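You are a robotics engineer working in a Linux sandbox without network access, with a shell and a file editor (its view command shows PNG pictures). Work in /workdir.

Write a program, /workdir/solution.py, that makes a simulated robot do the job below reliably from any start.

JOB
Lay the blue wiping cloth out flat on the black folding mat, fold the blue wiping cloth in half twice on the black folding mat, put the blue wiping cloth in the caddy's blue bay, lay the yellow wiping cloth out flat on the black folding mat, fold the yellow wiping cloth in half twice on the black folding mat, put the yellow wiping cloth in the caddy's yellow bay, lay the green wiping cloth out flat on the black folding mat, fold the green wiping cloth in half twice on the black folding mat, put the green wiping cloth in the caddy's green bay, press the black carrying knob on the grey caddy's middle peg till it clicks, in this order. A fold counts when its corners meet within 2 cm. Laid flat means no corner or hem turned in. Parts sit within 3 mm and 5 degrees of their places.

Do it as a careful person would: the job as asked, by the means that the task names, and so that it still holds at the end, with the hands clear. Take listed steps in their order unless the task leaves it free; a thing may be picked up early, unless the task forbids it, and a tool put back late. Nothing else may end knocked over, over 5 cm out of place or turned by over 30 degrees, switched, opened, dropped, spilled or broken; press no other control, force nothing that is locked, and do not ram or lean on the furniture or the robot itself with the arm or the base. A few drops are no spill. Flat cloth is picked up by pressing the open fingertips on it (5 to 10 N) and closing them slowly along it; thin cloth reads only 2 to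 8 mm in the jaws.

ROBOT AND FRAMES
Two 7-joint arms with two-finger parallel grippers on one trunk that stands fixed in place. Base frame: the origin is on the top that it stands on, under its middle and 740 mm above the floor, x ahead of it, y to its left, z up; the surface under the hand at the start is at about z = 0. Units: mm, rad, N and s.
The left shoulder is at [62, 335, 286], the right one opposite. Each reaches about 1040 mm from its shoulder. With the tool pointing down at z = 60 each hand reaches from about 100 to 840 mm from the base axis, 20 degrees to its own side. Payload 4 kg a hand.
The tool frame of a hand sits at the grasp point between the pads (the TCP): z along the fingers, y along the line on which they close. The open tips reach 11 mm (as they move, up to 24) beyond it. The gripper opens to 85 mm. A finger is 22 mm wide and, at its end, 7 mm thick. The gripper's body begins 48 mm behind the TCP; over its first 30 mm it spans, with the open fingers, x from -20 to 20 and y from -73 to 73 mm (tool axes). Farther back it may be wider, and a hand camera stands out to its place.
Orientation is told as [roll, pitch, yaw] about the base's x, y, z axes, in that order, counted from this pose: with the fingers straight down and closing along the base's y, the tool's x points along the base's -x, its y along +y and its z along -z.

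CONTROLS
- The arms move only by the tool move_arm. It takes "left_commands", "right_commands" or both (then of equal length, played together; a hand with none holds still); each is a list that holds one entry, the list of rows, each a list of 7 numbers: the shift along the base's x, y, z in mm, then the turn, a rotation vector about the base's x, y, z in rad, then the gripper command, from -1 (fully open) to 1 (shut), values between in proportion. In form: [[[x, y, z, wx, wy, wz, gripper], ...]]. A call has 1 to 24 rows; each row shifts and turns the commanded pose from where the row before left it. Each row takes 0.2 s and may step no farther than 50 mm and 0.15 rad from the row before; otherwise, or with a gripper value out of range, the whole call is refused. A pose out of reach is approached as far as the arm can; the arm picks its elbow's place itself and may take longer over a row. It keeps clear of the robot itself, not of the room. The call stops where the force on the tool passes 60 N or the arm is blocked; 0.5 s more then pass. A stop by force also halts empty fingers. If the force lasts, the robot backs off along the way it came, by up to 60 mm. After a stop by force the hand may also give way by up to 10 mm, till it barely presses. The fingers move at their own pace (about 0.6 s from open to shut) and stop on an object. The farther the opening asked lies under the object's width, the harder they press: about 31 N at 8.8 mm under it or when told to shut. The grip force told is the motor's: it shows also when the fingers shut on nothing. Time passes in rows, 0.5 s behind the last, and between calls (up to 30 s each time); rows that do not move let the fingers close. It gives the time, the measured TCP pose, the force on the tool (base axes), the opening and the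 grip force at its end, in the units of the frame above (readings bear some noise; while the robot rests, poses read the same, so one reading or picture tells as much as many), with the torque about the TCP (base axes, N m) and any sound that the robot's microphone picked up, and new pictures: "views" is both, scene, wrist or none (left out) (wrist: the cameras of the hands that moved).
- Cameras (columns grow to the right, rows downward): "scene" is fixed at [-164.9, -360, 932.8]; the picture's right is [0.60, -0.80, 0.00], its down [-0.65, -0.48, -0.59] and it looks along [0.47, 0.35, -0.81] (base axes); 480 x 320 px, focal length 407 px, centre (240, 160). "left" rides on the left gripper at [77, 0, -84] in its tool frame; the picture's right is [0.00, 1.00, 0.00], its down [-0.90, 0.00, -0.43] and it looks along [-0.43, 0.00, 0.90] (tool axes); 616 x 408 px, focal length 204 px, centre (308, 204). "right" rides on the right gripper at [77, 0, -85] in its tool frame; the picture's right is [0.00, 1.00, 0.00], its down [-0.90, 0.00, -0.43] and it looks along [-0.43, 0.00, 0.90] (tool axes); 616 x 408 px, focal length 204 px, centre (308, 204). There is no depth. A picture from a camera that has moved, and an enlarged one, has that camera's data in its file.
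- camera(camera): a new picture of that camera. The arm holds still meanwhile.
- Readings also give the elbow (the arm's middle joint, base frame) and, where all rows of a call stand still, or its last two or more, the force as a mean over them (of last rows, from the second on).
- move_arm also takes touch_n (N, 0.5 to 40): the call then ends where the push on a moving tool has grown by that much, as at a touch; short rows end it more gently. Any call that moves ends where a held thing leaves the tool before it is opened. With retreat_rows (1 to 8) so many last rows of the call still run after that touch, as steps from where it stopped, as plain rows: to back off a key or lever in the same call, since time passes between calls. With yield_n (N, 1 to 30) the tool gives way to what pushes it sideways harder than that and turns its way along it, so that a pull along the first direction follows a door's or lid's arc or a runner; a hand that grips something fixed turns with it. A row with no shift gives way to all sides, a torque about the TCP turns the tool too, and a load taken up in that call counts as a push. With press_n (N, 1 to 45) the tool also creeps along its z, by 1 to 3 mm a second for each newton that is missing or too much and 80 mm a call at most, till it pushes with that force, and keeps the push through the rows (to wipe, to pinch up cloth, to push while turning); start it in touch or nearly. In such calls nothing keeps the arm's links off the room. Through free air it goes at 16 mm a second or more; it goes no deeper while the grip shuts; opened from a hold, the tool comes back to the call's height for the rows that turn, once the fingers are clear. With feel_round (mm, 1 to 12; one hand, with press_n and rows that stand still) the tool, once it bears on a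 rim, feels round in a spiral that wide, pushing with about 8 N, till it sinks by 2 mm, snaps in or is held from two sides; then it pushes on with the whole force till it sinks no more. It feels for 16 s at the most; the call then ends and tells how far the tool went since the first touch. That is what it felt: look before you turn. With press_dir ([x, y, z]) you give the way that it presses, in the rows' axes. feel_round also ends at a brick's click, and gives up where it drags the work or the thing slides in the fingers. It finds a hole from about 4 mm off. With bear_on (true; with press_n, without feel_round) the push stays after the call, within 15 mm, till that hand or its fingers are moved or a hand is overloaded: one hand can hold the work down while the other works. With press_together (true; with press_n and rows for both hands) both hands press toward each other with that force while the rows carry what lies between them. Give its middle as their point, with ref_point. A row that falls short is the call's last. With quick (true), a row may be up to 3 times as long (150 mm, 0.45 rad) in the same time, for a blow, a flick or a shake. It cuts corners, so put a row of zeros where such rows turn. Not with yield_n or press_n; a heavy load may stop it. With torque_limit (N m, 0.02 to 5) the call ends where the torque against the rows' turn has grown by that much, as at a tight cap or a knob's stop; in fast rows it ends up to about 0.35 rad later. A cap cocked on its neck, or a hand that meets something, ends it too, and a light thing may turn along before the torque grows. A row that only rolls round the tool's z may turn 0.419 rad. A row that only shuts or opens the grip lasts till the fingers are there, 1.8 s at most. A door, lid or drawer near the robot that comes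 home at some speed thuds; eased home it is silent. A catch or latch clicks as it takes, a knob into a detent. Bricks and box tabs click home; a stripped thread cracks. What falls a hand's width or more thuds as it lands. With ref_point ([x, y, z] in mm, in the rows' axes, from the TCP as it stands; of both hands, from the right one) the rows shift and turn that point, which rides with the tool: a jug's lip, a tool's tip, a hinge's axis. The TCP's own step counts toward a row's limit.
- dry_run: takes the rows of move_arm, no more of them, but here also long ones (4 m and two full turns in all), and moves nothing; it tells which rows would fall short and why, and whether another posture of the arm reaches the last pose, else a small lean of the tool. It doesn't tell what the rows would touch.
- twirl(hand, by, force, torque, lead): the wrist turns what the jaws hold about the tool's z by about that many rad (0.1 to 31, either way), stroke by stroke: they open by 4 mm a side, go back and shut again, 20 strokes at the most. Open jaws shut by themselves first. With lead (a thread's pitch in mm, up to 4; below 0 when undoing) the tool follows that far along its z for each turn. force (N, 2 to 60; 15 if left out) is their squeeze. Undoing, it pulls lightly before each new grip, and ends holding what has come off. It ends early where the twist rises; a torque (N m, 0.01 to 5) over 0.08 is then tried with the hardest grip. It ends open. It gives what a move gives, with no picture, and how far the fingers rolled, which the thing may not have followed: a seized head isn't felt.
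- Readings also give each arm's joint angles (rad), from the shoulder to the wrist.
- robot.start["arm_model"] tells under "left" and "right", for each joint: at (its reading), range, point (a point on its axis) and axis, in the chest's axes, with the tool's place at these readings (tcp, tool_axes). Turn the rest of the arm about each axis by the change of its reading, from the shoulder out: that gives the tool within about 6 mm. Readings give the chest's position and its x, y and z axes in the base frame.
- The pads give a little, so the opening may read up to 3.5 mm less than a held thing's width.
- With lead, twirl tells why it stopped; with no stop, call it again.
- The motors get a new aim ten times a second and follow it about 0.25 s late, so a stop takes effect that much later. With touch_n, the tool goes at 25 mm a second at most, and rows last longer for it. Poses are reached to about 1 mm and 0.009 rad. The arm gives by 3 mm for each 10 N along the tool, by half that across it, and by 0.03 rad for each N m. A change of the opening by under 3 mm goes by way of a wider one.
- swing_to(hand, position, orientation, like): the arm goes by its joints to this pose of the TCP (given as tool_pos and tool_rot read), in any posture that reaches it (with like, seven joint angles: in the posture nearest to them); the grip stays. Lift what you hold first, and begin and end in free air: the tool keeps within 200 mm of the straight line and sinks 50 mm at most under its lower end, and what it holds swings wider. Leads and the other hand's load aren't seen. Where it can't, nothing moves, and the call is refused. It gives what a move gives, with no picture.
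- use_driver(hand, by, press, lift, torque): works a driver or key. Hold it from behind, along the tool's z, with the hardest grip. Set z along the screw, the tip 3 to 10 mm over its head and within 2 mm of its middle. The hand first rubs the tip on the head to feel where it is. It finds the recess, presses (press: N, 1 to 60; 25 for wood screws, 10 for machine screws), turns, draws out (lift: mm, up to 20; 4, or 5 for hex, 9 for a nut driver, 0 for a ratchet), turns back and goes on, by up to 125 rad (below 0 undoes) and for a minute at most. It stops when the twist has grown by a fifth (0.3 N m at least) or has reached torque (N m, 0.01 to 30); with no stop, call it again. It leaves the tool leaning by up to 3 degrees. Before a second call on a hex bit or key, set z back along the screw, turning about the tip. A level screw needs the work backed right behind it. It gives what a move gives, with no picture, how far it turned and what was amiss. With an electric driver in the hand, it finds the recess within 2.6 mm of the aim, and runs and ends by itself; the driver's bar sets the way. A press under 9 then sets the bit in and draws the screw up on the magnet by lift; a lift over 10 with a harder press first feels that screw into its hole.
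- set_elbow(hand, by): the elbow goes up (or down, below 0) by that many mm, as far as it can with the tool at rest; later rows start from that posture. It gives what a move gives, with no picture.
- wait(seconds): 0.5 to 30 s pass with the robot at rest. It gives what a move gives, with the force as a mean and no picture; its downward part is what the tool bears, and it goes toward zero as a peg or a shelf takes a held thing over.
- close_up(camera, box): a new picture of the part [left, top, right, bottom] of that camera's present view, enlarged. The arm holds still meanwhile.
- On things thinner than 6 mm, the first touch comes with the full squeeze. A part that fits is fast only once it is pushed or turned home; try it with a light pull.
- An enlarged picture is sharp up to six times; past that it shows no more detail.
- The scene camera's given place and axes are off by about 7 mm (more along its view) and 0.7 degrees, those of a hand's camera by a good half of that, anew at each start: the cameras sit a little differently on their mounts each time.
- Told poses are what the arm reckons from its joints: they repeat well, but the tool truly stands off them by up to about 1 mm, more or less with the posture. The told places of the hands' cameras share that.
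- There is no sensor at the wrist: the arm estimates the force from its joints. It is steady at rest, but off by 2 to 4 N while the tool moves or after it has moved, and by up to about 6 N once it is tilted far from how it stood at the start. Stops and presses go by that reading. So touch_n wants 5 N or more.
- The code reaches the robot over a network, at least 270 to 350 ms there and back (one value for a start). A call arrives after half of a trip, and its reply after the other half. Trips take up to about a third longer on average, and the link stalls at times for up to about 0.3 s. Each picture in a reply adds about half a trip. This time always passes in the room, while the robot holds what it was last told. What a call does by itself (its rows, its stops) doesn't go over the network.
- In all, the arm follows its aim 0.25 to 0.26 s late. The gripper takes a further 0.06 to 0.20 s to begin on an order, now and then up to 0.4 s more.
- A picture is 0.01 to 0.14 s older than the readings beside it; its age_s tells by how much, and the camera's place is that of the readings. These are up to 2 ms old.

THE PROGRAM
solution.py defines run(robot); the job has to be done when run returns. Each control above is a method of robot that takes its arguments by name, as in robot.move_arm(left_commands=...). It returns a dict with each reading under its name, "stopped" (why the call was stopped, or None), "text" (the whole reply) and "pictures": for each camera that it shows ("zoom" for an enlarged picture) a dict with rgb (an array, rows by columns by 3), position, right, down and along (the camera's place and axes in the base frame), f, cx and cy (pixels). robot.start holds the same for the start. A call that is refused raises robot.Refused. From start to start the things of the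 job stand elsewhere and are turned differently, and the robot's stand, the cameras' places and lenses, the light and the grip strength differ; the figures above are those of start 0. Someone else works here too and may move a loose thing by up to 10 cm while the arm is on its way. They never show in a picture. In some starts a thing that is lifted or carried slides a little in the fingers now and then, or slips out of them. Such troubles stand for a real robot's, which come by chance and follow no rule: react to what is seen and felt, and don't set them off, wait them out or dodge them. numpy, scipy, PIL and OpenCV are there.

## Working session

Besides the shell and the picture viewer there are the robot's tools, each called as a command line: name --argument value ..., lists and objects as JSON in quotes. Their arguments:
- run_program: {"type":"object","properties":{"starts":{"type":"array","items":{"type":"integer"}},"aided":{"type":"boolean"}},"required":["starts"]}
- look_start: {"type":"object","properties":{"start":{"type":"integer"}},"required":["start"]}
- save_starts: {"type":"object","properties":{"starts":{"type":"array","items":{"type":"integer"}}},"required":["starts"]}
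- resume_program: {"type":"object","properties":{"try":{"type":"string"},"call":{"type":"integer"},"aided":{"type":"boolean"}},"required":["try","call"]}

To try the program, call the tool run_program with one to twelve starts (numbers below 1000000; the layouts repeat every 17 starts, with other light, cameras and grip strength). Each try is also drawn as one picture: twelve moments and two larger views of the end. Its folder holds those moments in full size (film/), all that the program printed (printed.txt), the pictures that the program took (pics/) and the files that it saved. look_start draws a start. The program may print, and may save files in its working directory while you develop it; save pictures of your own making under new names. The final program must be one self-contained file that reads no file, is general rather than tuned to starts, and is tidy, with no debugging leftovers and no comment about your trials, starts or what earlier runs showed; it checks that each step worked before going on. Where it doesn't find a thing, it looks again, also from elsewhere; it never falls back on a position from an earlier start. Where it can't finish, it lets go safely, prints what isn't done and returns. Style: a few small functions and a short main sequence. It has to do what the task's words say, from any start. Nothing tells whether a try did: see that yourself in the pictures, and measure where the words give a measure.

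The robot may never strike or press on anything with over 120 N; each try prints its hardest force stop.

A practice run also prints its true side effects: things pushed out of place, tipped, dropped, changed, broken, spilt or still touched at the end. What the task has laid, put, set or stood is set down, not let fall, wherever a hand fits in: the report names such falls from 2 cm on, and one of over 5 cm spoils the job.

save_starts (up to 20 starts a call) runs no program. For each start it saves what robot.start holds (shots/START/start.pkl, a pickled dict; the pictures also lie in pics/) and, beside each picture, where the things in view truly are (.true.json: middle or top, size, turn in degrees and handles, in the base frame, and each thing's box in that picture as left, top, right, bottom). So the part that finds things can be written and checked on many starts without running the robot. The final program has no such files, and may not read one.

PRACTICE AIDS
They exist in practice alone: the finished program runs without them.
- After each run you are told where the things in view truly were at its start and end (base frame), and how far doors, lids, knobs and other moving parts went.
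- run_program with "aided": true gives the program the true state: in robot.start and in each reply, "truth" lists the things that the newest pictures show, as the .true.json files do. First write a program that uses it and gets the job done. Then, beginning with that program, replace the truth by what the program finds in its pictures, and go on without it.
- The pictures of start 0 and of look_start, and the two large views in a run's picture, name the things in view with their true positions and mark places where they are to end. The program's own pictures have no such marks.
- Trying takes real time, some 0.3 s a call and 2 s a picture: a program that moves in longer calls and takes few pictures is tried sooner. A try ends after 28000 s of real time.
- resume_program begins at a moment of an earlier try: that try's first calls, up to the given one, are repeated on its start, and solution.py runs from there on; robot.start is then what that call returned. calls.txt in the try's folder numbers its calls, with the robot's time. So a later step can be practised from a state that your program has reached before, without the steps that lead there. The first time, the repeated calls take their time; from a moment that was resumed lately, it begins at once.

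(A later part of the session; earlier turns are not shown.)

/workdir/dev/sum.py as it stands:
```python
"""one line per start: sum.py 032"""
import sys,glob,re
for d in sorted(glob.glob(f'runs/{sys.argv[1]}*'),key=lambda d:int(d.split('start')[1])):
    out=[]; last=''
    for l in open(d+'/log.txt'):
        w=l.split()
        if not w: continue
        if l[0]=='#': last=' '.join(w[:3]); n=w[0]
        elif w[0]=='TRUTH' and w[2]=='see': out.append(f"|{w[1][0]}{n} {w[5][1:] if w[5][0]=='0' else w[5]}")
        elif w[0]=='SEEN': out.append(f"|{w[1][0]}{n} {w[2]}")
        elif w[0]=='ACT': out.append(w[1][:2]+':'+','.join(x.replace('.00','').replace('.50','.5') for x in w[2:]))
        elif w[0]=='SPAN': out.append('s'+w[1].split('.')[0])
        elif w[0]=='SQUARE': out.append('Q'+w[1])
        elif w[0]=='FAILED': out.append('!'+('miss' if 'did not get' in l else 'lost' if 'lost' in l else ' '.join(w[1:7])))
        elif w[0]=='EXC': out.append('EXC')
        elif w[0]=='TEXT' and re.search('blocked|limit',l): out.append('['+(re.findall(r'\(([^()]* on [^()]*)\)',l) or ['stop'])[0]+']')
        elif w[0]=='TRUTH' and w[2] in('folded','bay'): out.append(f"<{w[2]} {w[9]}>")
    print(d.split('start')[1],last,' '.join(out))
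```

run_program --starts '[0,1,2,3,5,7,9,10,11,12,13,15]' --aided true

```text
start 0: the program ran to its end; ended at 607 s after 219 calls; force stops 0; side effects: none; picture: runs/050_start0/film.png
truly, at the start (base frame, mm): blue wiping cloth middle [311.0, -80.0, 17.0], its own corners [[380.0, 11.0, 3.0], [357.0, -106.0, 3.0], [292.0, -200.0, 23.0], [257.0, -50.0, 3.0]], 40% lying open; black folding mat top [360.0, -95.0, 2.0], turned -90.0 degrees; caddy's blue bay top [278.0, 166.0, 4.0], turned -90.0 degrees; yellow wiping cloth middle [267.0, -376.0, 16.0], its own corners [[228.0, -382.0, 1.0], [260.0, -469.0, 2.0], [338.0, -311.0, 1.0], [189.0, -277.0, 3.0]], 41% lying open; caddy's yellow bay top [278.0, 331.0, 4.0], turned -90.0 degrees; green wiping cloth middle [505.0, -386.0, 14.0], its own corners [[393.0, -314.0, 1.0], [535.0, -343.0, 1.0], [596.0, -387.0, 1.0], [523.0, -507.0, 7.0]], 40% lying open; caddy's green bay top [443.0, 166.0, 4.0], turned -90.0 degrees; black carrying knob middle [510.0, 359.0, 29.0], turned -4.0 degrees; hand paste tin middle [670.0, -260.0, 30.0], turned -90.0 degrees; hairnet box middle [670.0, -460.0, 35.0], turned -87.0 degrees; glove box middle [670.0, 140.0, 30.0], turned -93.0 degrees; grey caddy middle [360.0, 248.0, 27.0], turned -90.0 degrees; swab box middle [670.0, -70.0, 23.0], turned -91.0 degrees
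truly, at the end (base frame, mm): blue wiping cloth middle [279.0, 180.0, 15.0], its own corners [[203.0, 149.0, 51.0], [235.0, 130.0, 14.0], [258.0, 92.0, 5.0], [205.0, 267.0, 33.0]], 36% lying open; black folding mat top [360.0, -95.0, 2.0], turned -90.0 degrees; caddy's blue bay top [290.0, 164.0, 4.0], turned -91.0 degrees; yellow wiping cloth middle [184.0, 361.0, 22.0], its own corners [[208.0, 359.0, 43.0], [208.0, 318.0, 39.0], [192.0, 270.0, 3.0], [165.0, 289.0, 7.0]], 20% lying open; caddy's yellow bay top [293.0, 329.0, 4.0], turned -91.0 degrees; green wiping cloth middle [505.0, -386.0, 14.0], its own corners [[393.0, -314.0, 1.0], [535.0, -343.0, 1.0], [596.0, -387.0, 1.0], [523.0, -507.0, 7.0]], 40% lying open; caddy's green bay top [455.0, 161.0, 4.0], turned -91.0 degrees; black carrying knob middle [525.0, 354.0, 29.0], turned -5.0 degrees; grey caddy middle [374.0, 245.0, 27.0], turned -91.0 degrees; hairnet box middle [670.0, -460.0, 35.0], turned -87.0 degrees; hand paste tin middle [670.0, -260.0, 30.0], turned -90.0 degrees
Stopped: row 4 steps farther than a row can; nothing moved. Not done: folding and stowing the yellow cloth, folding and stowing the green cloth, pressing the knob on.

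start 1: the program ran to its end; ended at 517 s after 175 calls; force stops 0; side effects: none; picture: runs/050_start1/film.png
truly, at the start (base frame, mm): blue wiping cloth middle [320.0, -89.0, 16.0], its own corners [[371.0, 7.0, 3.0], [373.0, -112.0, 3.0], [341.0, -197.0, 3.0], [272.0, -44.0, 3.0]], 39% lying open; black folding mat top [360.0, -95.0, 2.0], turned -90.0 degrees; caddy's blue bay top [278.0, 165.0, 4.0], turned -90.0 degrees; yellow wiping cloth middle [267.0, -334.0, 15.0], its own corners [[207.0, -348.0, 19.0], [225.0, -423.0, 1.0], [404.0, -295.0, 3.0], [227.0, -215.0, 5.0]], 47% lying open; caddy's yellow bay top [278.0, 330.0, 4.0], turned -90.0 degrees; green wiping cloth middle [524.0, -372.0, 15.0], its own corners [[413.0, -299.0, 1.0], [554.0, -318.0, 1.0], [620.0, -348.0, 1.0], [540.0, -496.0, 4.0]], 41% lying open; caddy's green bay top [443.0, 165.0, 4.0], turned -90.0 degrees; black carrying knob middle [480.0, 316.0, 29.0], turned -41.0 degrees; hand paste tin middle [670.0, -260.0, 30.0], turned -90.0 degrees; glove box middle [670.0, 140.0, 30.0], turned -93.0 degrees; grey caddy middle [360.0, 248.0, 27.0], turned -90.0 degrees; swab box middle [670.0, -70.0, 23.0], turned -91.0 degrees; hairnet box middle [670.0, -460.0, 35.0], turned -87.0 degrees
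truly, at the end (base frame, mm): blue wiping cloth middle [253.0, 180.0, 20.0], its own corners [[154.0, 195.0, 2.0], [170.0, 214.0, 1.0], [220.0, 114.0, 7.0], [233.0, 112.0, 5.0]], 33% lying open; black folding mat top [360.0, -95.0, 2.0], turned -90.0 degrees; caddy's blue bay top [283.0, 165.0, 4.0], turned -91.0 degrees; yellow wiping cloth middle [169.0, 363.0, 19.0], its own corners [[123.0, 333.0, 1.0], [224.0, 329.0, 5.0], [191.0, 306.0, 1.0], [161.0, 351.0, 2.0]], 19% lying open; caddy's yellow bay top [285.0, 330.0, 4.0], turned -91.0 degrees; green wiping cloth middle [525.0, -371.0, 14.0], its own corners [[420.0, -290.0, 1.0], [554.0, -318.0, 1.0], [620.0, -348.0, 1.0], [540.0, -496.0, 4.0]], 42% lying open; caddy's green bay top [448.0, 163.0, 4.0], turned -91.0 degrees; black carrying knob middle [486.0, 314.0, 29.0], turned -41.0 degrees; grey caddy middle [366.0, 246.0, 27.0], turned -91.0 degrees; hairnet box middle [670.0, -460.0, 35.0], turned -87.0 degrees; hand paste tin middle [670.0, -260.0, 30.0], turned -90.0 degrees
Stopped: row 4 steps farther than a row can; nothing moved. Not done: folding and stowing the yellow cloth, folding and stowing the green cloth, pressing the knob on.

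start 2: the program ran to its end; ended at 911 s after 316 calls; force stops 0; side effects: none; picture: runs/050_start2/film.png
truly, at the start (base frame, mm): blue wiping cloth middle [280.0, -46.0, 16.0], its own corners [[321.0, 49.0, 3.0], [348.0, -71.0, 3.0], [271.0, -175.0, 3.0], [228.0, -1.0, 3.0]], 44% lying open; black folding mat top [310.0, -95.0, 2.0], turned -90.0 degrees; caddy's blue bay top [228.0, 165.0, 4.0], turned -90.0 degrees; yellow wiping cloth middle [206.0, -341.0, 14.0], its own corners [[164.0, -367.0, 1.0], [208.0, -448.0, 1.0], [286.0, -234.0, 3.0], [117.0, -258.0, 1.0]], 42% lying open; caddy's yellow bay top [228.0, 330.0, 4.0], turned -90.0 degrees; green wiping cloth middle [438.0, -369.0, 21.0], its own corners [[358.0, -324.0, 1.0], [479.0, -340.0, 1.0], [525.0, -390.0, 1.0], [451.0, -471.0, 9.0]], 28% lying open; caddy's green bay top [393.0, 165.0, 4.0], turned -90.0 degrees; black carrying knob middle [403.0, 284.0, 29.0], turned 61.0 degrees; hairnet box middle [620.0, -460.0, 35.0], turned -87.0 degrees; hand paste tin middle [620.0, -260.0, 30.0], turned -90.0 degrees; glove box middle [620.0, 140.0, 30.0], turned -93.0 degrees; swab box middle [620.0, -70.0, 23.0], turned -91.0 degrees; grey caddy middle [310.0, 248.0, 27.0], turned -90.0 degrees
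truly, at the end (base frame, mm): blue wiping cloth middle [236.0, 175.0, 21.0], its own corners [[235.0, 111.0, 6.0], [177.0, 229.0, 5.0], [292.0, 102.0, 12.0], [242.0, 127.0, 5.0]], 23% lying open; black folding mat top [310.0, -95.0, 2.0], turned -90.0 degrees; yellow wiping cloth middle [320.0, -97.0, 5.0], its own corners [[442.0, 20.0, 3.0], [213.0, 22.0, 8.0], [206.0, -181.0, 15.0], [429.0, -226.0, 3.0]], 91% lying open; caddy's yellow bay top [228.0, 330.0, 4.0], turned -90.0 degrees; green wiping cloth middle [438.0, -369.0, 21.0], its own corners [[358.0, -324.0, 1.0], [479.0, -340.0, 1.0], [525.0, -390.0, 1.0], [451.0, -471.0, 9.0]], 28% lying open; caddy's green bay top [393.0, 165.0, 4.0], turned -90.0 degrees; black carrying knob middle [403.0, 284.0, 29.0], turned 61.0 degrees; grey caddy middle [310.0, 248.0, 27.0], turned -90.0 degrees; glove box middle [620.0, 140.0, 30.0], turned -93.0 degrees; swab box middle [620.0, -70.0, 23.0], turned -91.0 degrees

start 3: the program ran to its end; ended at 982 s after 361 calls; force stops 1, the hardest at 60 N; side effects: none; picture: runs/050_start3/film.png
truly, at the start (base frame, mm): blue wiping cloth middle [322.0, -119.0, 16.0], its own corners [[384.0, -26.0, 3.0], [365.0, -140.0, 3.0], [355.0, -238.0, 11.0], [269.0, -97.0, 3.0]], 41% lying open; black folding mat top [360.0, -95.0, 2.0], turned -90.0 degrees; caddy's blue bay top [278.0, 165.0, 4.0], turned -90.0 degrees; yellow wiping cloth middle [280.0, -384.0, 17.0], its own corners [[225.0, -385.0, 19.0], [236.0, -473.0, 1.0], [383.0, -318.0, 1.0], [223.0, -278.0, 1.0]], 41% lying open; caddy's yellow bay top [278.0, 330.0, 4.0], turned -90.0 degrees; green wiping cloth middle [486.0, -381.0, 21.0], its own corners [[454.0, -296.0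, 1.0], [549.0, -347.0, 1.0], [562.0, -432.0, 1.0], [461.0, -483.0, 9.0]], 29% lying open; caddy's green bay top [443.0, 165.0, 4.0], turned -90.0 degrees; black carrying knob middle [442.0, 233.0, 29.0], turned 84.0 degrees; glove box middle [670.0, 140.0, 30.0], turned -93.0 degrees; swab box middle [670.0, -70.0, 23.0], turned -91.0 degrees; hand paste tin middle [670.0, -260.0, 30.0], turned -90.0 degrees; hairnet box middle [670.0, -460.0, 35.0], turned -87.0 degrees; grey caddy middle [360.0, 248.0, 27.0], turned -90.0 degrees
truly, at the end (base frame, mm): blue wiping cloth middle [287.0, 173.0, 23.0], its own corners [[254.0, 108.0, 9.0], [262.0, 136.0, 6.0], [270.0, 128.0, 7.0], [246.0, 112.0, 19.0]], 17% lying open; black folding mat top [360.0, -95.0, 2.0], turned -90.0 degrees; yellow wiping cloth middle [276.0, 327.0, 7.0], its own corners [[225.0, 267.0, 5.0], [216.0, 274.0, 5.0], [215.0, 272.0, 5.0], [222.0, 270.0, 10.0]], 27% lying open; caddy's yellow bay top [278.0, 330.0, 4.0], turned -90.0 degrees; green wiping cloth middle [437.0, 174.0, 22.0], its own corners [[416.0, 124.0, 5.0], [459.0, 129.0, 5.0], [455.0, 130.0, 5.0], [422.0, 116.0, 13.0]], 22% lying open; caddy's green bay top [443.0, 165.0, 4.0], turned -90.0 degrees; black carrying knob middle [442.0, 233.0, 29.0], turned 84.0 degrees; grey caddy middle [360.0, 248.0, 27.0], turned -90.0 degrees; hairnet box middle [670.0, -460.0, 35.0], turned -87.0 degrees; hand paste tin middle [670.0, -260.0, 30.0], turned -90.0 degrees
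Stopped: the knob could not be picked up. Not done: pressing the knob on.

start 5: the program ran to its end; ended at 976 s after 362 calls; force stops 0; side effects: none; picture: runs/050_start5/film.png
truly, at the start (base frame, mm): blue wiping cloth middle [339.0, -49.0, 17.0], its own corners [[345.0, 41.0, 3.0], [382.0, -77.0, 3.0], [373.0, -162.0, 11.0], [297.0, -19.0, 4.0]], 42% lying open; black folding mat top [360.0, -95.0, 2.0], turned -90.0 degrees; caddy's blue bay top [278.0, 166.0, 4.0], turned -90.0 degrees; yellow wiping cloth middle [246.0, -372.0, 23.0], its own corners [[181.0, -368.0, 5.0], [192.0, -438.0, 6.0], [364.0, -379.0, 1.0], [238.0, -269.0, 1.0]], 33% lying open; caddy's yellow bay top [278.0, 331.0, 4.0], turned -90.0 degrees; green wiping cloth middle [506.0, -396.0, 17.0], its own corners [[432.0, -331.0, 23.0], [527.0, -343.0, 1.0], [599.0, -369.0, 1.0], [562.0, -504.0, 7.0]], 36% lying open; caddy's green bay top [443.0, 166.0, 4.0], turned -90.0 degrees; black carrying knob middle [405.0, 313.0, 29.0], turned -152.0 degrees; grey caddy middle [360.0, 248.0, 27.0], turned -90.0 degrees; glove box middle [670.0, 140.0, 30.0], turned -93.0 degrees; swab box middle [670.0, -70.0, 23.0], turned -91.0 degrees; hand paste tin middle [670.0, -260.0, 30.0], turned -90.0 degrees
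truly, at the end (base frame, mm): blue wiping cloth middle [282.0, 168.0, 23.0], its own corners [[247.0, 115.0, 14.0], [249.0, 114.0, 13.0], [256.0, 100.0, 5.0], [275.0, 111.0, 7.0]], 14% lying open; black folding mat top [360.0, -95.0, 2.0], turned -90.0 degrees; caddy's blue bay top [278.0, 164.0, 4.0], turned -90.0 degrees; yellow wiping cloth middle [275.0, 330.0, 7.0], its own corners [[218.0, 273.0, 12.0], [216.0, 279.0, 9.0], [214.0, 278.0, 12.0], [215.0, 278.0, 12.0]], 26% lying open; caddy's yellow bay top [278.0, 329.0, 4.0], turned -90.0 degrees; green wiping cloth middle [442.0, 164.0, 9.0], its own corners [[373.0, 123.0, 21.0], [374.0, 116.0, 5.0], [386.0, 102.0, 5.0], [405.0, 102.0, 14.0]], 26% lying open; caddy's green bay top [443.0, 164.0, 4.0], turned -90.0 degrees; black carrying knob middle [360.0, 247.0, 63.0], turned -152.0 degrees; hairnet box middle [670.0, -460.0, 35.0], turned -87.0 degrees; grey caddy middle [360.0, 247.0, 27.0], turned -90.0 degrees; hand paste tin middle [670.0, -260.0, 30.0], turned -90.0 degrees; glove box middle [670.0, 140.0, 30.0], turned -93.0 degrees

start 7: the program ran to its end; ended at 903 s after 313 calls; force stops 0; side effects: none; picture: runs/050_start7/film.png
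truly, at the start (base frame, mm): blue wiping cloth middle [342.0, -68.0, 16.0], its own corners [[394.0, 14.0, 3.0], [400.0, -107.0, 4.0], [337.0, -195.0, 3.0], [310.0, -10.0, 3.0]], 41% lying open; black folding mat top [360.0, -95.0, 2.0], turned -90.0 degrees; caddy's blue bay top [278.0, 166.0, 4.0], turned -90.0 degrees; yellow wiping cloth middle [242.0, -366.0, 15.0], its own corners [[189.0, -378.0, 14.0], [237.0, -451.0, 1.0], [284.0, -270.0, 1.0], [160.0, -277.0, 1.0]], 39% lying open; caddy's yellow bay top [278.0, 331.0, 4.0], turned -90.0 degrees; green wiping cloth middle [507.0, -389.0, 16.0], its own corners [[386.0, -335.0, 3.0], [544.0, -330.0, 1.0], [587.0, -367.0, 1.0], [547.0, -503.0, 7.0]], 39% lying open; caddy's green bay top [443.0, 166.0, 4.0], turned -90.0 degrees; black carrying knob middle [475.0, 313.0, 29.0], turned -21.0 degrees; glove box middle [670.0, 140.0, 30.0], turned -93.0 degrees; swab box middle [670.0, -70.0, 23.0], turned -91.0 degrees; grey caddy middle [360.0, 248.0, 27.0], turned -90.0 degrees; hand paste tin middle [670.0, -260.0, 30.0], turned -90.0 degrees
truly, at the end (base frame, mm): blue wiping cloth middle [253.0, 175.0, 15.0], its own corners [[202.0, 118.0, 43.0], [227.0, 143.0, 7.0], [214.0, 112.0, 6.0], [175.0, 244.0, 23.0]], 31% lying open; black folding mat top [360.0, -95.0, 2.0], turned -90.0 degrees; caddy's blue bay top [278.0, 166.0, 4.0], turned -90.0 degrees; yellow wiping cloth middle [275.0, 330.0, 8.0], its own corners [[223.0, 268.0, 16.0], [221.0, 278.0, 5.0], [212.0, 278.0, 16.0], [225.0, 267.0, 12.0]], 26% lying open; caddy's yellow bay top [278.0, 331.0, 4.0], turned -90.0 degrees; green wiping cloth middle [371.0, -99.0, 4.0], its own corners [[473.0, 24.0, 3.0], [479.0, -203.0, 15.0],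 [261.0, -228.0, 3.0], [247.0, 5.0, 3.0]], 92% lying open; caddy's green bay top [443.0, 166.0, 4.0], turned -90.0 degrees; black carrying knob middle [475.0, 313.0, 29.0], turned -21.0 degrees; grey caddy middle [360.0, 248.0, 27.0], turned -90.0 degrees; glove box middle [670.0, 140.0, 30.0], turned -93.0 degrees; swab box middle [670.0, -70.0, 23.0], turned -91.0 degrees

start 9: the program ran to its end; ended at 812 s after 298 calls; force stops 0; side effects: none; picture: runs/050_start9/film.png
truly, at the start (base frame, mm): blue wiping cloth middle [348.0, -61.0, 18.0], its own corners [[416.0, 16.0, 3.0], [400.0, -90.0, 3.0], [339.0, -179.0, 9.0], [314.0, -16.0, 3.0]], 39% lying open; black folding mat top [360.0, -95.0, 2.0], turned -90.0 degrees; caddy's blue bay top [278.0, 165.0, 4.0], turned -90.0 degrees; yellow wiping cloth middle [266.0, -385.0, 14.0], its own corners [[183.0, -419.0, 16.0], [220.0, -466.0, 1.0], [388.0, -343.0, 1.0], [211.0, -273.0, 1.0]], 42% lying open; caddy's yellow bay top [278.0, 330.0, 4.0], turned -90.0 degrees; green wiping cloth middle [461.0, -359.0, 18.0], its own corners [[383.0, -287.0, 31.0], [505.0, -300.0, 1.0], [546.0, -341.0, 1.0], [501.0, -475.0, 5.0]], 34% lying open; caddy's green bay top [443.0, 165.0, 4.0], turned -90.0 degrees; black carrying knob middle [424.0, 351.0, 29.0], turned 86.0 degrees; hand paste tin middle [670.0, -260.0, 30.0], turned -90.0 degrees; grey caddy middle [360.0, 248.0, 27.0], turned -90.0 degrees; glove box middle [670.0, 140.0, 30.0], turned -93.0 degrees; hairnet box middle [670.0, -460.0, 35.0], turned -87.0 degrees; swab box middle [670.0, -70.0, 23.0], turned -91.0 degrees
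truly, at the end (base frame, mm): blue wiping cloth middle [279.0, 171.0, 23.0], its own corners [[217.0, 147.0, 5.0], [235.0, 127.0, 5.0], [261.0, 152.0, 5.0], [235.0, 120.0, 5.0]], 18% lying open; black folding mat top [360.0, -95.0, 2.0], turned -90.0 degrees; caddy's blue bay top [277.0, 165.0, 4.0], turned -90.0 degrees; yellow wiping cloth middle [274.0, 330.0, 27.0], its own corners [[230.0, 279.0, 7.0], [256.0, 281.0, 6.0], [261.0, 278.0, 14.0], [227.0, 285.0, 5.0]], 15% lying open; caddy's yellow bay top [277.0, 330.0, 4.0], turned -90.0 degrees; green wiping cloth middle [445.0, 166.0, 14.0], its own corners [[433.0, 112.0, 10.0], [425.0, 110.0, 5.0], [448.0, 105.0, 5.0], [400.0, 120.0, 11.0]], 21% lying open; caddy's green bay top [442.0, 165.0, 4.0], turned -90.0 degrees; black carrying knob middle [360.0, 248.0, 63.0], turned 87.0 degrees; hairnet box middle [670.0, -460.0, 35.0], turned -87.0 degrees; grey caddy middle [360.0, 248.0, 27.0], turned -90.0 degrees; hand paste tin middle [670.0, -260.0, 30.0], turned -90.0 degrees; glove box middle [670.0, 140.0, 30.0], turned -93.0 degrees

start 10: the program ran to its end; ended at 994 s after 380 calls; force stops 0; side effects: none; picture: runs/050_start10/film.png
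truly, at the start (base frame, mm): blue wiping cloth middle [326.0, -63.0, 16.0], its own corners [[389.0, 8.0, 3.0], [378.0, -103.0, 3.0], [307.0, -188.0, 3.0], [291.0, -23.0, 5.0]], 41% lying open; black folding mat top [360.0, -95.0, 2.0], turned -90.0 degrees; caddy's blue bay top [278.0, 166.0, 4.0], turned -90.0 degrees; yellow wiping cloth middle [254.0, -357.0, 15.0], its own corners [[184.0, -376.0, 25.0], [223.0, -452.0, 1.0], [373.0, -290.0, 2.0], [204.0, -260.0, 1.0]], 42% lying open; caddy's yellow bay top [278.0, 331.0, 4.0], turned -90.0 degrees; green wiping cloth middle [505.0, -365.0, 17.0], its own corners [[393.0, -302.0, 1.0], [545.0, -318.0, 1.0], [592.0, -353.0, 1.0], [546.0, -482.0, 1.0]], 39% lying open; caddy's green bay top [443.0, 166.0, 4.0], turned -90.0 degrees; black carrying knob middle [480.0, 354.0, 29.0], turned 91.0 degrees; glove box middle [670.0, 140.0, 30.0], turned -93.0 degrees; swab box middle [670.0, -70.0, 23.0], turned -91.0 degrees; grey caddy middle [360.0, 248.0, 27.0], turned -90.0 degrees; hand paste tin middle [670.0, -260.0, 30.0], turned -90.0 degrees
truly, at the end (base frame, mm): blue wiping cloth middle [270.0, 172.0, 26.0], its own corners [[290.0, 111.0, 5.0], [254.0, 126.0, 5.0], [210.0, 202.0, 5.0], [334.0, 172.0, 5.0]], 26% lying open; black folding mat top [360.0, -95.0, 2.0], turned -90.0 degrees; caddy's blue bay top [289.0, 164.0, 4.0], turned -91.0 degrees; yellow wiping cloth middle [145.0, 344.0, 14.0], its own corners [[76.0, 286.0, 1.0], [160.0, 297.0, 1.0], [148.0, 289.0, 1.0], [77.0, 325.0, 1.0]], 21% lying open; caddy's yellow bay top [292.0, 329.0, 4.0], turned -91.0 degrees; green wiping cloth middle [505.0, -365.0, 17.0], its own corners [[394.0, -301.0, 1.0], [545.0, -318.0, 1.0], [592.0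, -353.0, 1.0], [546.0, -482.0, 1.0]], 39% lying open; caddy's green bay top [454.0, 161.0, 4.0], turned -91.0 degrees; black carrying knob middle [495.0, 348.0, 29.0], turned 90.0 degrees; grey caddy middle [373.0, 245.0, 27.0], turned -91.0 degrees; hairnet box middle [670.0, -460.0, 35.0], turned -87.0 degrees; hand paste tin middle [670.0, -260.0, 30.0], turned -90.0 degrees
Stopped: row 4 steps farther than a row can; nothing moved. Not done: folding and stowing the yellow cloth, folding and stowing the green cloth, pressing the knob on.

start 11: the program ran to its end; ended at 924 s after 342 calls; force stops 0; side effects: none; picture: runs/050_start11/film.png
truly, at the start (base frame, mm): blue wiping cloth middle [344.0, -61.0, 17.0], its own corners [[392.0, 33.0, 3.0], [395.0, -99.0, 4.0], [367.0, -183.0, 7.0], [296.0, -14.0, 3.0]], 40% lying open; black folding mat top [360.0, -95.0, 2.0], turned -90.0 degrees; caddy's blue bay top [278.0, 165.0, 4.0], turned -90.0 degrees; yellow wiping cloth middle [272.0, -370.0, 14.0], its own corners [[187.0, -371.0, 1.0], [208.0, -444.0, 1.0], [371.0, -325.0, 1.0], [228.0, -249.0, 5.0]], 46% lying open; caddy's yellow bay top [278.0, 330.0, 4.0], turned -90.0 degrees; green wiping cloth middle [501.0, -436.0, 15.0], its own corners [[388.0, -363.0, 1.0], [531.0, -388.0, 1.0], [592.0, -434.0, 1.0], [510.0, -556.0, 7.0]], 39% lying open; caddy's green bay top [443.0, 165.0, 4.0], turned -90.0 degrees; black carrying knob middle [423.0, 280.0, 29.0], turned -14.0 degrees; grey caddy middle [360.0, 248.0, 27.0], turned -90.0 degrees; glove box middle [670.0, 140.0, 30.0], turned -93.0 degrees; hairnet box middle [670.0, -460.0, 35.0], turned -87.0 degrees; hand paste tin middle [670.0, -260.0, 30.0], turned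 -90.0 degrees; swab box middle [670.0, -70.0, 23.0], turned -91.0 degrees
truly, at the end (base frame, mm): blue wiping cloth middle [269.0, 169.0, 26.0], its own corners [[278.0, 95.0, 5.0], [238.0, 109.0, 6.0], [250.0, 114.0, 5.0], [275.0, 113.0, 10.0]], 15% lying open; black folding mat top [360.0, -95.0, 2.0], turned -90.0 degrees; caddy's blue bay top [278.0, 165.0, 4.0], turned -90.0 degrees; yellow wiping cloth middle [296.0, 334.0, 26.0], its own corners [[254.0, 280.0, 5.0], [287.0, 294.0, 5.0], [266.0, 317.0, 5.0], [273.0, 284.0, 5.0]], 19% lying open; caddy's yellow bay top [278.0, 330.0, 4.0], turned -90.0 degrees; green wiping cloth middle [273.0, -44.0, 8.0], its own corners [[184.0, -191.0, 7.0], [363.0, -47.0, 3.0], [304.0, 16.0, 13.0], [364.0, -65.0, 14.0]], 43% lying open; caddy's green bay top [443.0, 165.0, 4.0], turned -90.0 degrees; black carrying knob middle [423.0, 280.0, 29.0], turned -14.0 degrees; grey caddy middle [360.0, 248.0, 27.0], turned -90.0 degrees; glove box middle [670.0, 140.0, 30.0], turned -93.0 degrees; swab box middle [670.0, -70.0, 23.0], turned -91.0 degrees

start 12: the program ran to its end; ended at 839 s after 311 calls; force stops 0; side effects: none; picture: runs/050_start12/film.png
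truly, at the start (base frame, mm): blue wiping cloth middle [322.0, -119.0, 16.0], its own corners [[384.0, -26.0, 3.0], [365.0, -140.0, 3.0], [355.0, -238.0, 11.0], [269.0, -97.0, 3.0]], 41% lying open; black folding mat top [360.0, -95.0, 2.0], turned -90.0 degrees; caddy's blue bay top [278.0, 165.0, 4.0], turned -90.0 degrees; yellow wiping cloth middle [283.0, -373.0, 12.0], its own corners [[241.0, -398.0, 8.0], [246.0, -473.0, 1.0], [379.0, -304.0, 1.0], [217.0, -260.0, 4.0]], 47% lying open; caddy's yellow bay top [278.0, 330.0, 4.0], turned -90.0 degrees; green wiping cloth middle [507.0, -407.0, 16.0], its own corners [[395.0, -330.0, 1.0], [545.0, -373.0, 1.0], [611.0, -416.0, 1.0], [503.0, -520.0, 6.0]], 39% lying open; caddy's green bay top [443.0, 165.0, 4.0], turned -90.0 degrees; black carrying knob middle [417.0, 306.0, 29.0], turned 75.0 degrees; grey caddy middle [360.0, 248.0, 27.0], turned -90.0 degrees; hairnet box middle [670.0, -460.0, 35.0], turned -87.0 degrees; glove box middle [670.0, 140.0, 30.0], turned -93.0 degrees; swab box middle [670.0, -70.0, 23.0], turned -91.0 degrees; hand paste tin middle [670.0, -260.0, 30.0], turned -90.0 degrees
truly, at the end (base frame, mm): blue wiping cloth middle [277.0, 173.0, 21.0], its own corners [[220.0, 142.0, 5.0], [233.0, 132.0, 5.0], [236.0, 156.0, 5.0], [221.0, 130.0, 10.0]], 21% lying open; black folding mat top [360.0, -95.0, 2.0], turned -90.0 degrees; caddy's blue bay top [277.0, 165.0, 4.0], turned -90.0 degrees; yellow wiping cloth middle [281.0, 337.0, 8.0], its own corners [[222.0, 278.0, 11.0], [215.0, 301.0, 5.0], [212.0, 299.0, 12.0], [219.0, 297.0, 21.0]], 28% lying open; caddy's yellow bay top [277.0, 330.0, 4.0], turned -90.0 degrees; green wiping cloth middle [456.0, 163.0, 10.0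], its own corners [[382.0, 139.0, 6.0], [402.0, 108.0, 6.0], [408.0, 94.0, 7.0], [410.0, 94.0, 7.0]], 27% lying open; caddy's green bay top [442.0, 165.0, 4.0], turned -90.0 degrees; black carrying knob middle [359.0, 248.0, 63.0], turned 75.0 degrees; hairnet box middle [670.0, -460.0, 35.0], turned -87.0 degrees; grey caddy middle [359.0, 248.0, 27.0], turned -90.0 degrees; hand paste tin middle [670.0, -260.0, 30.0], turned -90.0 degrees

start 13: the program ran to its end; ended at 978 s after 337 calls; force stops 0; side effects: none; picture: runs/050_start13/film.png
truly, at the start (base frame, mm): blue wiping cloth middle [366.0, -52.0, 18.0], its own corners [[398.0, 32.0, 3.0], [431.0, -91.0, 3.0], [403.0, -107.0, 13.0], [326.0, -14.0, 3.0]], 33% lying open; black folding mat top [360.0, -95.0, 2.0], turned -90.0 degrees; caddy's blue bay top [278.0, 165.0, 4.0], turned -90.0 degrees; yellow wiping cloth middle [261.0, -361.0, 15.0], its own corners [[202.0, -364.0, 15.0], [218.0, -454.0, 1.0], [342.0, -287.0, 1.0], [216.0, -246.0, 4.0]], 41% lying open; caddy's yellow bay top [278.0, 330.0, 4.0], turned -90.0 degrees; green wiping cloth middle [476.0, -349.0, 14.0], its own corners [[403.0, -265.0, 5.0], [513.0, -309.0, 1.0], [572.0, -333.0, 1.0], [498.0, -465.0, 6.0]], 37% lying open; caddy's green bay top [443.0, 165.0, 4.0], turned -90.0 degrees; black carrying knob middle [493.0, 373.0, 29.0], turned -53.0 degrees; hairnet box middle [670.0, -460.0, 35.0], turned -87.0 degrees; hand paste tin middle [670.0, -260.0, 30.0], turned -90.0 degrees; grey caddy middle [360.0, 248.0, 27.0], turned -90.0 degrees; swab box middle [670.0, -70.0, 23.0], turned -91.0 degrees; glove box middle [670.0, 140.0, 30.0], turned -93.0 degrees
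truly, at the end (base frame, mm): blue wiping cloth middle [278.0, 168.0, 7.0], its own corners [[215.0, 116.0, 10.0], [221.0, 110.0, 5.0], [223.0, 105.0, 5.0], [222.0, 114.0, 9.0]], 27% lying open; black folding mat top [360.0, -95.0, 2.0], turned -90.0 degrees; caddy's blue bay top [277.0, 165.0, 4.0], turned -90.0 degrees; yellow wiping cloth middle [284.0, 343.0, 27.0], its own corners [[232.0, 294.0, 5.0], [271.0, 356.0, 5.0], [276.0, 276.0, 7.0], [250.0, 290.0, 5.0]], 16% lying open; caddy's yellow bay top [277.0, 330.0, 4.0], turned -90.0 degrees; green wiping cloth middle [427.0, 213.0, 19.0], its own corners [[382.0, 165.0, 5.0], [339.0, 155.0, 29.0], [384.0, 265.0, 5.0], [382.0, 160.0, 5.0]], 34% lying open; caddy's green bay top [442.0, 165.0, 4.0], turned -90.0 degrees; black carrying knob middle [359.0, 248.0, 63.0], turned -51.0 degrees; hairnet box middle [670.0, -460.0, 35.0], turned -87.0 degrees; grey caddy middle [359.0, 248.0, 27.0], turned -90.0 degrees; hand paste tin middle [670.0, -260.0, 30.0], turned -90.0 degrees

start 15: the program ran to its end; ended at 951 s after 342 calls; force stops 0; side effects: none; picture: runs/050_start15/film.png
truly, at the start (base frame, mm): blue wiping cloth middle [356.0, -57.0, 18.0], its own corners [[413.0, 34.0, 3.0], [431.0, -84.0, 3.0], [382.0, -93.0, 12.0], [320.0, -31.0, 3.0]], 34% lying open; black folding mat top [360.0, -95.0, 2.0], turned -90.0 degrees; caddy's blue bay top [278.0, 165.0, 4.0], turned -90.0 degrees; yellow wiping cloth middle [276.0, -395.0, 16.0], its own corners [[226.0, -404.0, 10.0], [245.0, -495.0, 7.0], [409.0, -354.0, 2.0], [220.0, -290.0, 1.0]], 45% lying open; caddy's yellow bay top [278.0, 330.0, 4.0], turned -90.0 degrees; green wiping cloth middle [484.0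, -408.0, 18.0], its own corners [[420.0, -322.0, 20.0], [528.0, -356.0, 1.0], [576.0, -426.0, 1.0], [499.0, -522.0, 6.0]], 34% lying open; caddy's green bay top [443.0, 165.0, 4.0], turned -90.0 degrees; black carrying knob middle [409.0, 321.0, 29.0], turned 124.0 degrees; glove box middle [670.0, 140.0, 30.0], turned -93.0 degrees; swab box middle [670.0, -70.0, 23.0], turned -91.0 degrees; hairnet box middle [670.0, -460.0, 35.0], turned -87.0 degrees; hand paste tin middle [670.0, -260.0, 30.0], turned -90.0 degrees; grey caddy middle [360.0, 248.0, 27.0], turned -90.0 degrees
truly, at the end (base frame, mm): blue wiping cloth middle [286.0, 160.0, 8.0], its own corners [[225.0, 111.0, 5.0], [220.0, 113.0, 5.0], [229.0, 100.0, 11.0], [243.0, 97.0, 10.0]], 28% lying open; black folding mat top [360.0, -95.0, 2.0], turned -90.0 degrees; caddy's blue bay top [277.0, 165.0, 4.0], turned -90.0 degrees; yellow wiping cloth middle [276.0, 327.0, 8.0], its own corners [[211.0, 268.0, 10.0], [198.0, 276.0, 5.0], [227.0, 272.0, 7.0], [235.0, 271.0, 7.0]], 29% lying open; caddy's yellow bay top [277.0, 330.0, 4.0], turned -90.0 degrees; green wiping cloth middle [456.0, 153.0, 25.0], its own corners [[413.0, 110.0, 5.0], [420.0, 101.0, 10.0], [466.0, 85.0, 5.0], [404.0, 121.0, 16.0]], 20% lying open; caddy's green bay top [442.0, 165.0, 4.0], turned -90.0 degrees; black carrying knob middle [360.0, 247.0, 63.0], turned 125.0 degrees; hairnet box middle [670.0, -460.0, 35.0], turned -87.0 degrees; grey caddy middle [360.0, 247.0, 27.0], turned -90.0 degrees; hand paste tin middle [670.0, -260.0, 30.0], turned -90.0 degrees; glove box middle [670.0, 140.0, 30.0], turned -93.0 degrees
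```

```bash
cd /workdir; cat > dev/s.sh <<'E'
#!/bin/bash
cd /workdir; python3 dev/sum.py $1 | sed -E 's/\|([byg])#([0-9]+) /|/g; s/sm:([01])/s\1/g; s/<folded 2[0-9][0-9]> //g; s/a fold of the [a-z]+ cloth/uneven/g'
E
chmod +x dev/s.sh; dev/s.sh 050
```

```text
0 #219 [1102] t=606.6 |.40 li:10,0 s128 |.71 li:10,0 s159 |.90 li:10,1 s179 |.94 Q4 s1 |1.00 Q4 fo:25,72,46 <folded 22> st:14,10 [upper arm on something outside] <bay 186> !the blue cloth does not lie |.41 dr:60 |.49 li:18,1 s199 |.95 Q3 s0 |.94 Q3 to:2,3,1 |.95 Q4 s1 |1.00 Q4 fo:25,60,46 <folded 34> st:14,10
1 #175 [956] t=517.2 |.39 li:18,0 s193 |.78 Q2 li:18,1 s192 |.97 Q4 s0 |.99 Q4 fo:25,72,46 <folded 29> st:14,10 [upper arm on something outside] <bay 124> !the blue cloth does not lie |.47 dr:60 |.78 li:18,1 s192 |.95 Q4 fo:25,84,46 <folded 28> st:14,10
2 #316 [1627] t=910.5 |.44 li:10,1 s186 |.61 li:18,0 s198 |.97 li:10,0 s201 |.95 Q3 li:18,0 s190 |.92 Q2 li:10,1 s170 |.96 Q4 s1 |.99 Q4 fo:25,60,46 <folded 51> !uneven |.42 dr:60 |.68 li:10,0 s209 |.82 Q3 li:18,0 s201 |.94 Q3 li:10,0 s192 |.95 Q3 li:18,1 s194 |.90 Q3 li:18,0 s194 |.94 Q3 li:10,0 s201 |.91 Q2 li:18,0 s191 |.93 Q3 li:18,0 s193 |.93 Q3 li:18,0 s190 |.93 Q2 li:10,0 s197 |.87 li:18,0 s202 |.83 Q3 li:10,1 s189 |.91
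3 #361 [1615] t=981.4 |.41 li:10,0 s125 |.66 li:10,1 s146 |.68 li:10,1 s192 |.94 Q4 s0 |.96 Q4 s1 |.96 Q4 s0 |.99 Q4 li:10,1 s204 |.95 Q3 s1 |.98 Q4 fo:25,84,46 <folded 37> !uneven |.41 dr:60 |.74 li:18,0 s192 |.97 Q4 fo:25,84,46 <folded 28> st:14,10 <bay 11> |.29 dr:60 |.41 li:10,1 s264 |.64 li:18,0 s200 |.72 li:10,0 s149 |.91 Q4 s0 |.96 Q4 s1 |.99 Q4 fo:25,84,46 !uneven [stop] [upper arm on something outside] [upper arm on something outside] [upper arm on something outside]
5 #362 [1722] t=975.8 |.42 li:10,1 s264 |.35 li:10,0 s188 |.74 li:18,0 s191 |.90 Q3 s0 |.95 Q4 s1 |1.00 Q4 fo:25,72,46 <folded 28> !uneven |.33 dr:60 |.56 li:10,0 s187 |.85 Q2 li:10,0 s200 |.93 Q4 s1 |.99 Q4 s0 |1.00 Q4 fo:25,72,46 <folded 22> st:14,10 <bay 5> |.36 dr:60 |.36 li:10,1 s154 |.39 li:18,0 s193 |.82 Q4 li:10,0 s191 |.92 Q4 s1 |.94 Q4 s0 |.99 Q4 fo:25,72,46 <folded 24> st:14,10 <bay 38>
7 #313 [1512] t=902.2 |.41 li:10,0 s208 |.86 li:10,1 s194 |.96 Q4 s0 |1.00 Q4 fo:25,84,46 <folded 41> st:14,10 [upper arm on something outside] <bay 132> !the blue cloth does not lie |.39 dr:60 |.63 li:10,1 s130 |.95 Q3 to:1,23,1 |.97 Q3 s0 |.96 Q4 fo:25,72,46 <folded 32> st:14,10 <bay 17> |.39 dr:60 |.63 li:18,0 !lost |.65 li:18,1 s159 |.85 Q4 li:18,1 s183 |.86 li:18,1 s181 |.96 Q3 li:10,1 s199 |.86 Q1 li:10,0 s171 |.96 Q3 li:10,0 s176 |.92
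9 #298 [1384] t=811.7 |.39 li:18,0 s187 |.79 Q4 li:10,1 s198 |.92 Q3 s1 |.96 Q4 s0 |1.00 Q4 fo:25,84,46 <folded 65> !uneven |.42 dr:60 |.64 li:18,1 s169 |.91 Q4 li:18,1 s201 |.96 Q3 s1 |1.00 Q4 fo:25,60,46 <folded 34> !uneven |.41 dr:60 |.47 li:18,1 s197 |.96 Q4 s0 |1.00 Q4 s1 |1.00 Q4 fo:25,72,46 <folded 46> !uneven
10 #380 [1748] t=993.8 |.41 li:10,0 s217 |.67 li:10,1 s182 |.88 Q3 li:18,0 s179 |.93 Q2 li:10,0 s175 |.94 Q3 li:10,0 s193 |.95 Q2 to:2,15,1 |.96 Q2 s0 |.98 Q2 un:0,11,0 |.97 Q2 un:2,11,0 |.96 Q2 s0 |.96 Q2 to:0,10,0 |.96 Q2 li:10,0 s184 |.93 Q2 li:18,0 s201 |.96 Q2 li:10,0 s177 |.92 Q3 li:18,1 s190 |.93 li:18,0 s175 |.93 Q3 li:10,0 s189 |.97 Q1 li:10,1 s176 |.94 li:18,0 s194 |.94 Q2 li:10,0 s187 !the blue cloth would not lie |.42 dr:60 |.53 li:18,0 s180 |.81 li:18,1 s199 |.95 Q3 s0 |.99 Q4 s1 |1.00 Q4 fo:25,60,46 <folded 28> st:14,10
11 #342 [1756] t=923.0 |.40 li:18,0 s180 |.79 Q3 li:10,1 s141 |.74 Q3 li:18,1 s191 |.98 Q3 to:1,13,1 |.98 Q4 s0 |1.00 Q4 fo:25,84,46 <folded 35> !uneven |.46 dr:60 |.51 li:18,0 s201 |.79 Q4 li:18,1 s202 |.94 Q2 to:1,22,1 |.96 Q3 s0 |.98 Q4 fo:25,84,46 <folded 55> !uneven |.39 dr:60 |.48 li:10,0 s183 |.46 li:18,1 s195 |.41 li:10,0 s209 |.51 li:10,0 s148 |.72 li:10,1 s194 |.91 li:10,1 !lost |.22 dr:60 |.33 li:18,0 s237 |.43
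12 #311 [1500] t=838.8 |.41 li:10,1 !lost |.47 li:10,1 s166 |.85 Q2 li:18,0 s195 |.95 Q4 s1 |.97 Q4 fo:25,72,46 <folded 50> !uneven |.47 dr:60 |.53 li:18,0 s195 |.81 Q4 li:18,0 s199 |.96 Q4 s0 |.96 Q4 fo:25,84,46 <folded 31> st:14,10 <bay 24> !the yellow cloth does not lie |.39 dr:60 |.53 li:18,0 s200 |.81 Q3 li:18,1 s204 |.98 Q3 s1 |.98 Q4 fo:25,72,46 <folded 64> st:14,10 <bay 53>
13 #337 [1694] t=976.9 |.33 li:10,1 s196 |.70 li:18,1 s199 |.94 Q4 s1 |.96 Q4 s0 |.98 Q3 to:0,7,0 |.98 Q4 fo:25,72,46 <folded 24> st:14,10 <bay 13> |.41 dr:60 |.50 li:10,0 s202 |.93 Q4 s1 |1.00 Q4 fo:25,84,46 <folded 65> !uneven |.37 dr:60 |.41 li:18,1 s152 |.55 li:18,0 s196 |.92 Q4 s0 |.93 Q4 s1 |.99 Q4 fo:25,72,46 <folded 20> st:14,10 <bay 130> !the green cloth does not lie
15 #342 [1634] t=950.1 |.34 li:10,1 s262 |.37 li:18,0 s168 |.44 li:18,0 s173 |.95 Q3 to:1,24,1 |.94 Q3 s0 |.87 Q3 li:18,1 s199 |.96 Q4 s0 |1.00 Q4 fo:25,60,46 <folded 33> st:14,10 <bay 26> |.45 dr:60 |.75 Q3 li:18,0 s194 |.96 Q4 s1 |.97 Q4 fo:25,84,46 <folded 19> st:14,10 <bay 37> !the yellow cloth does not lie |.42 dr:60 |.45 li:10,0 s196 |.88 Q2 s0 |.96 Q4 s1 |.94 Q4 s0 |.97 Q4 fo:25,60,46 <folded 22> !uneven
```

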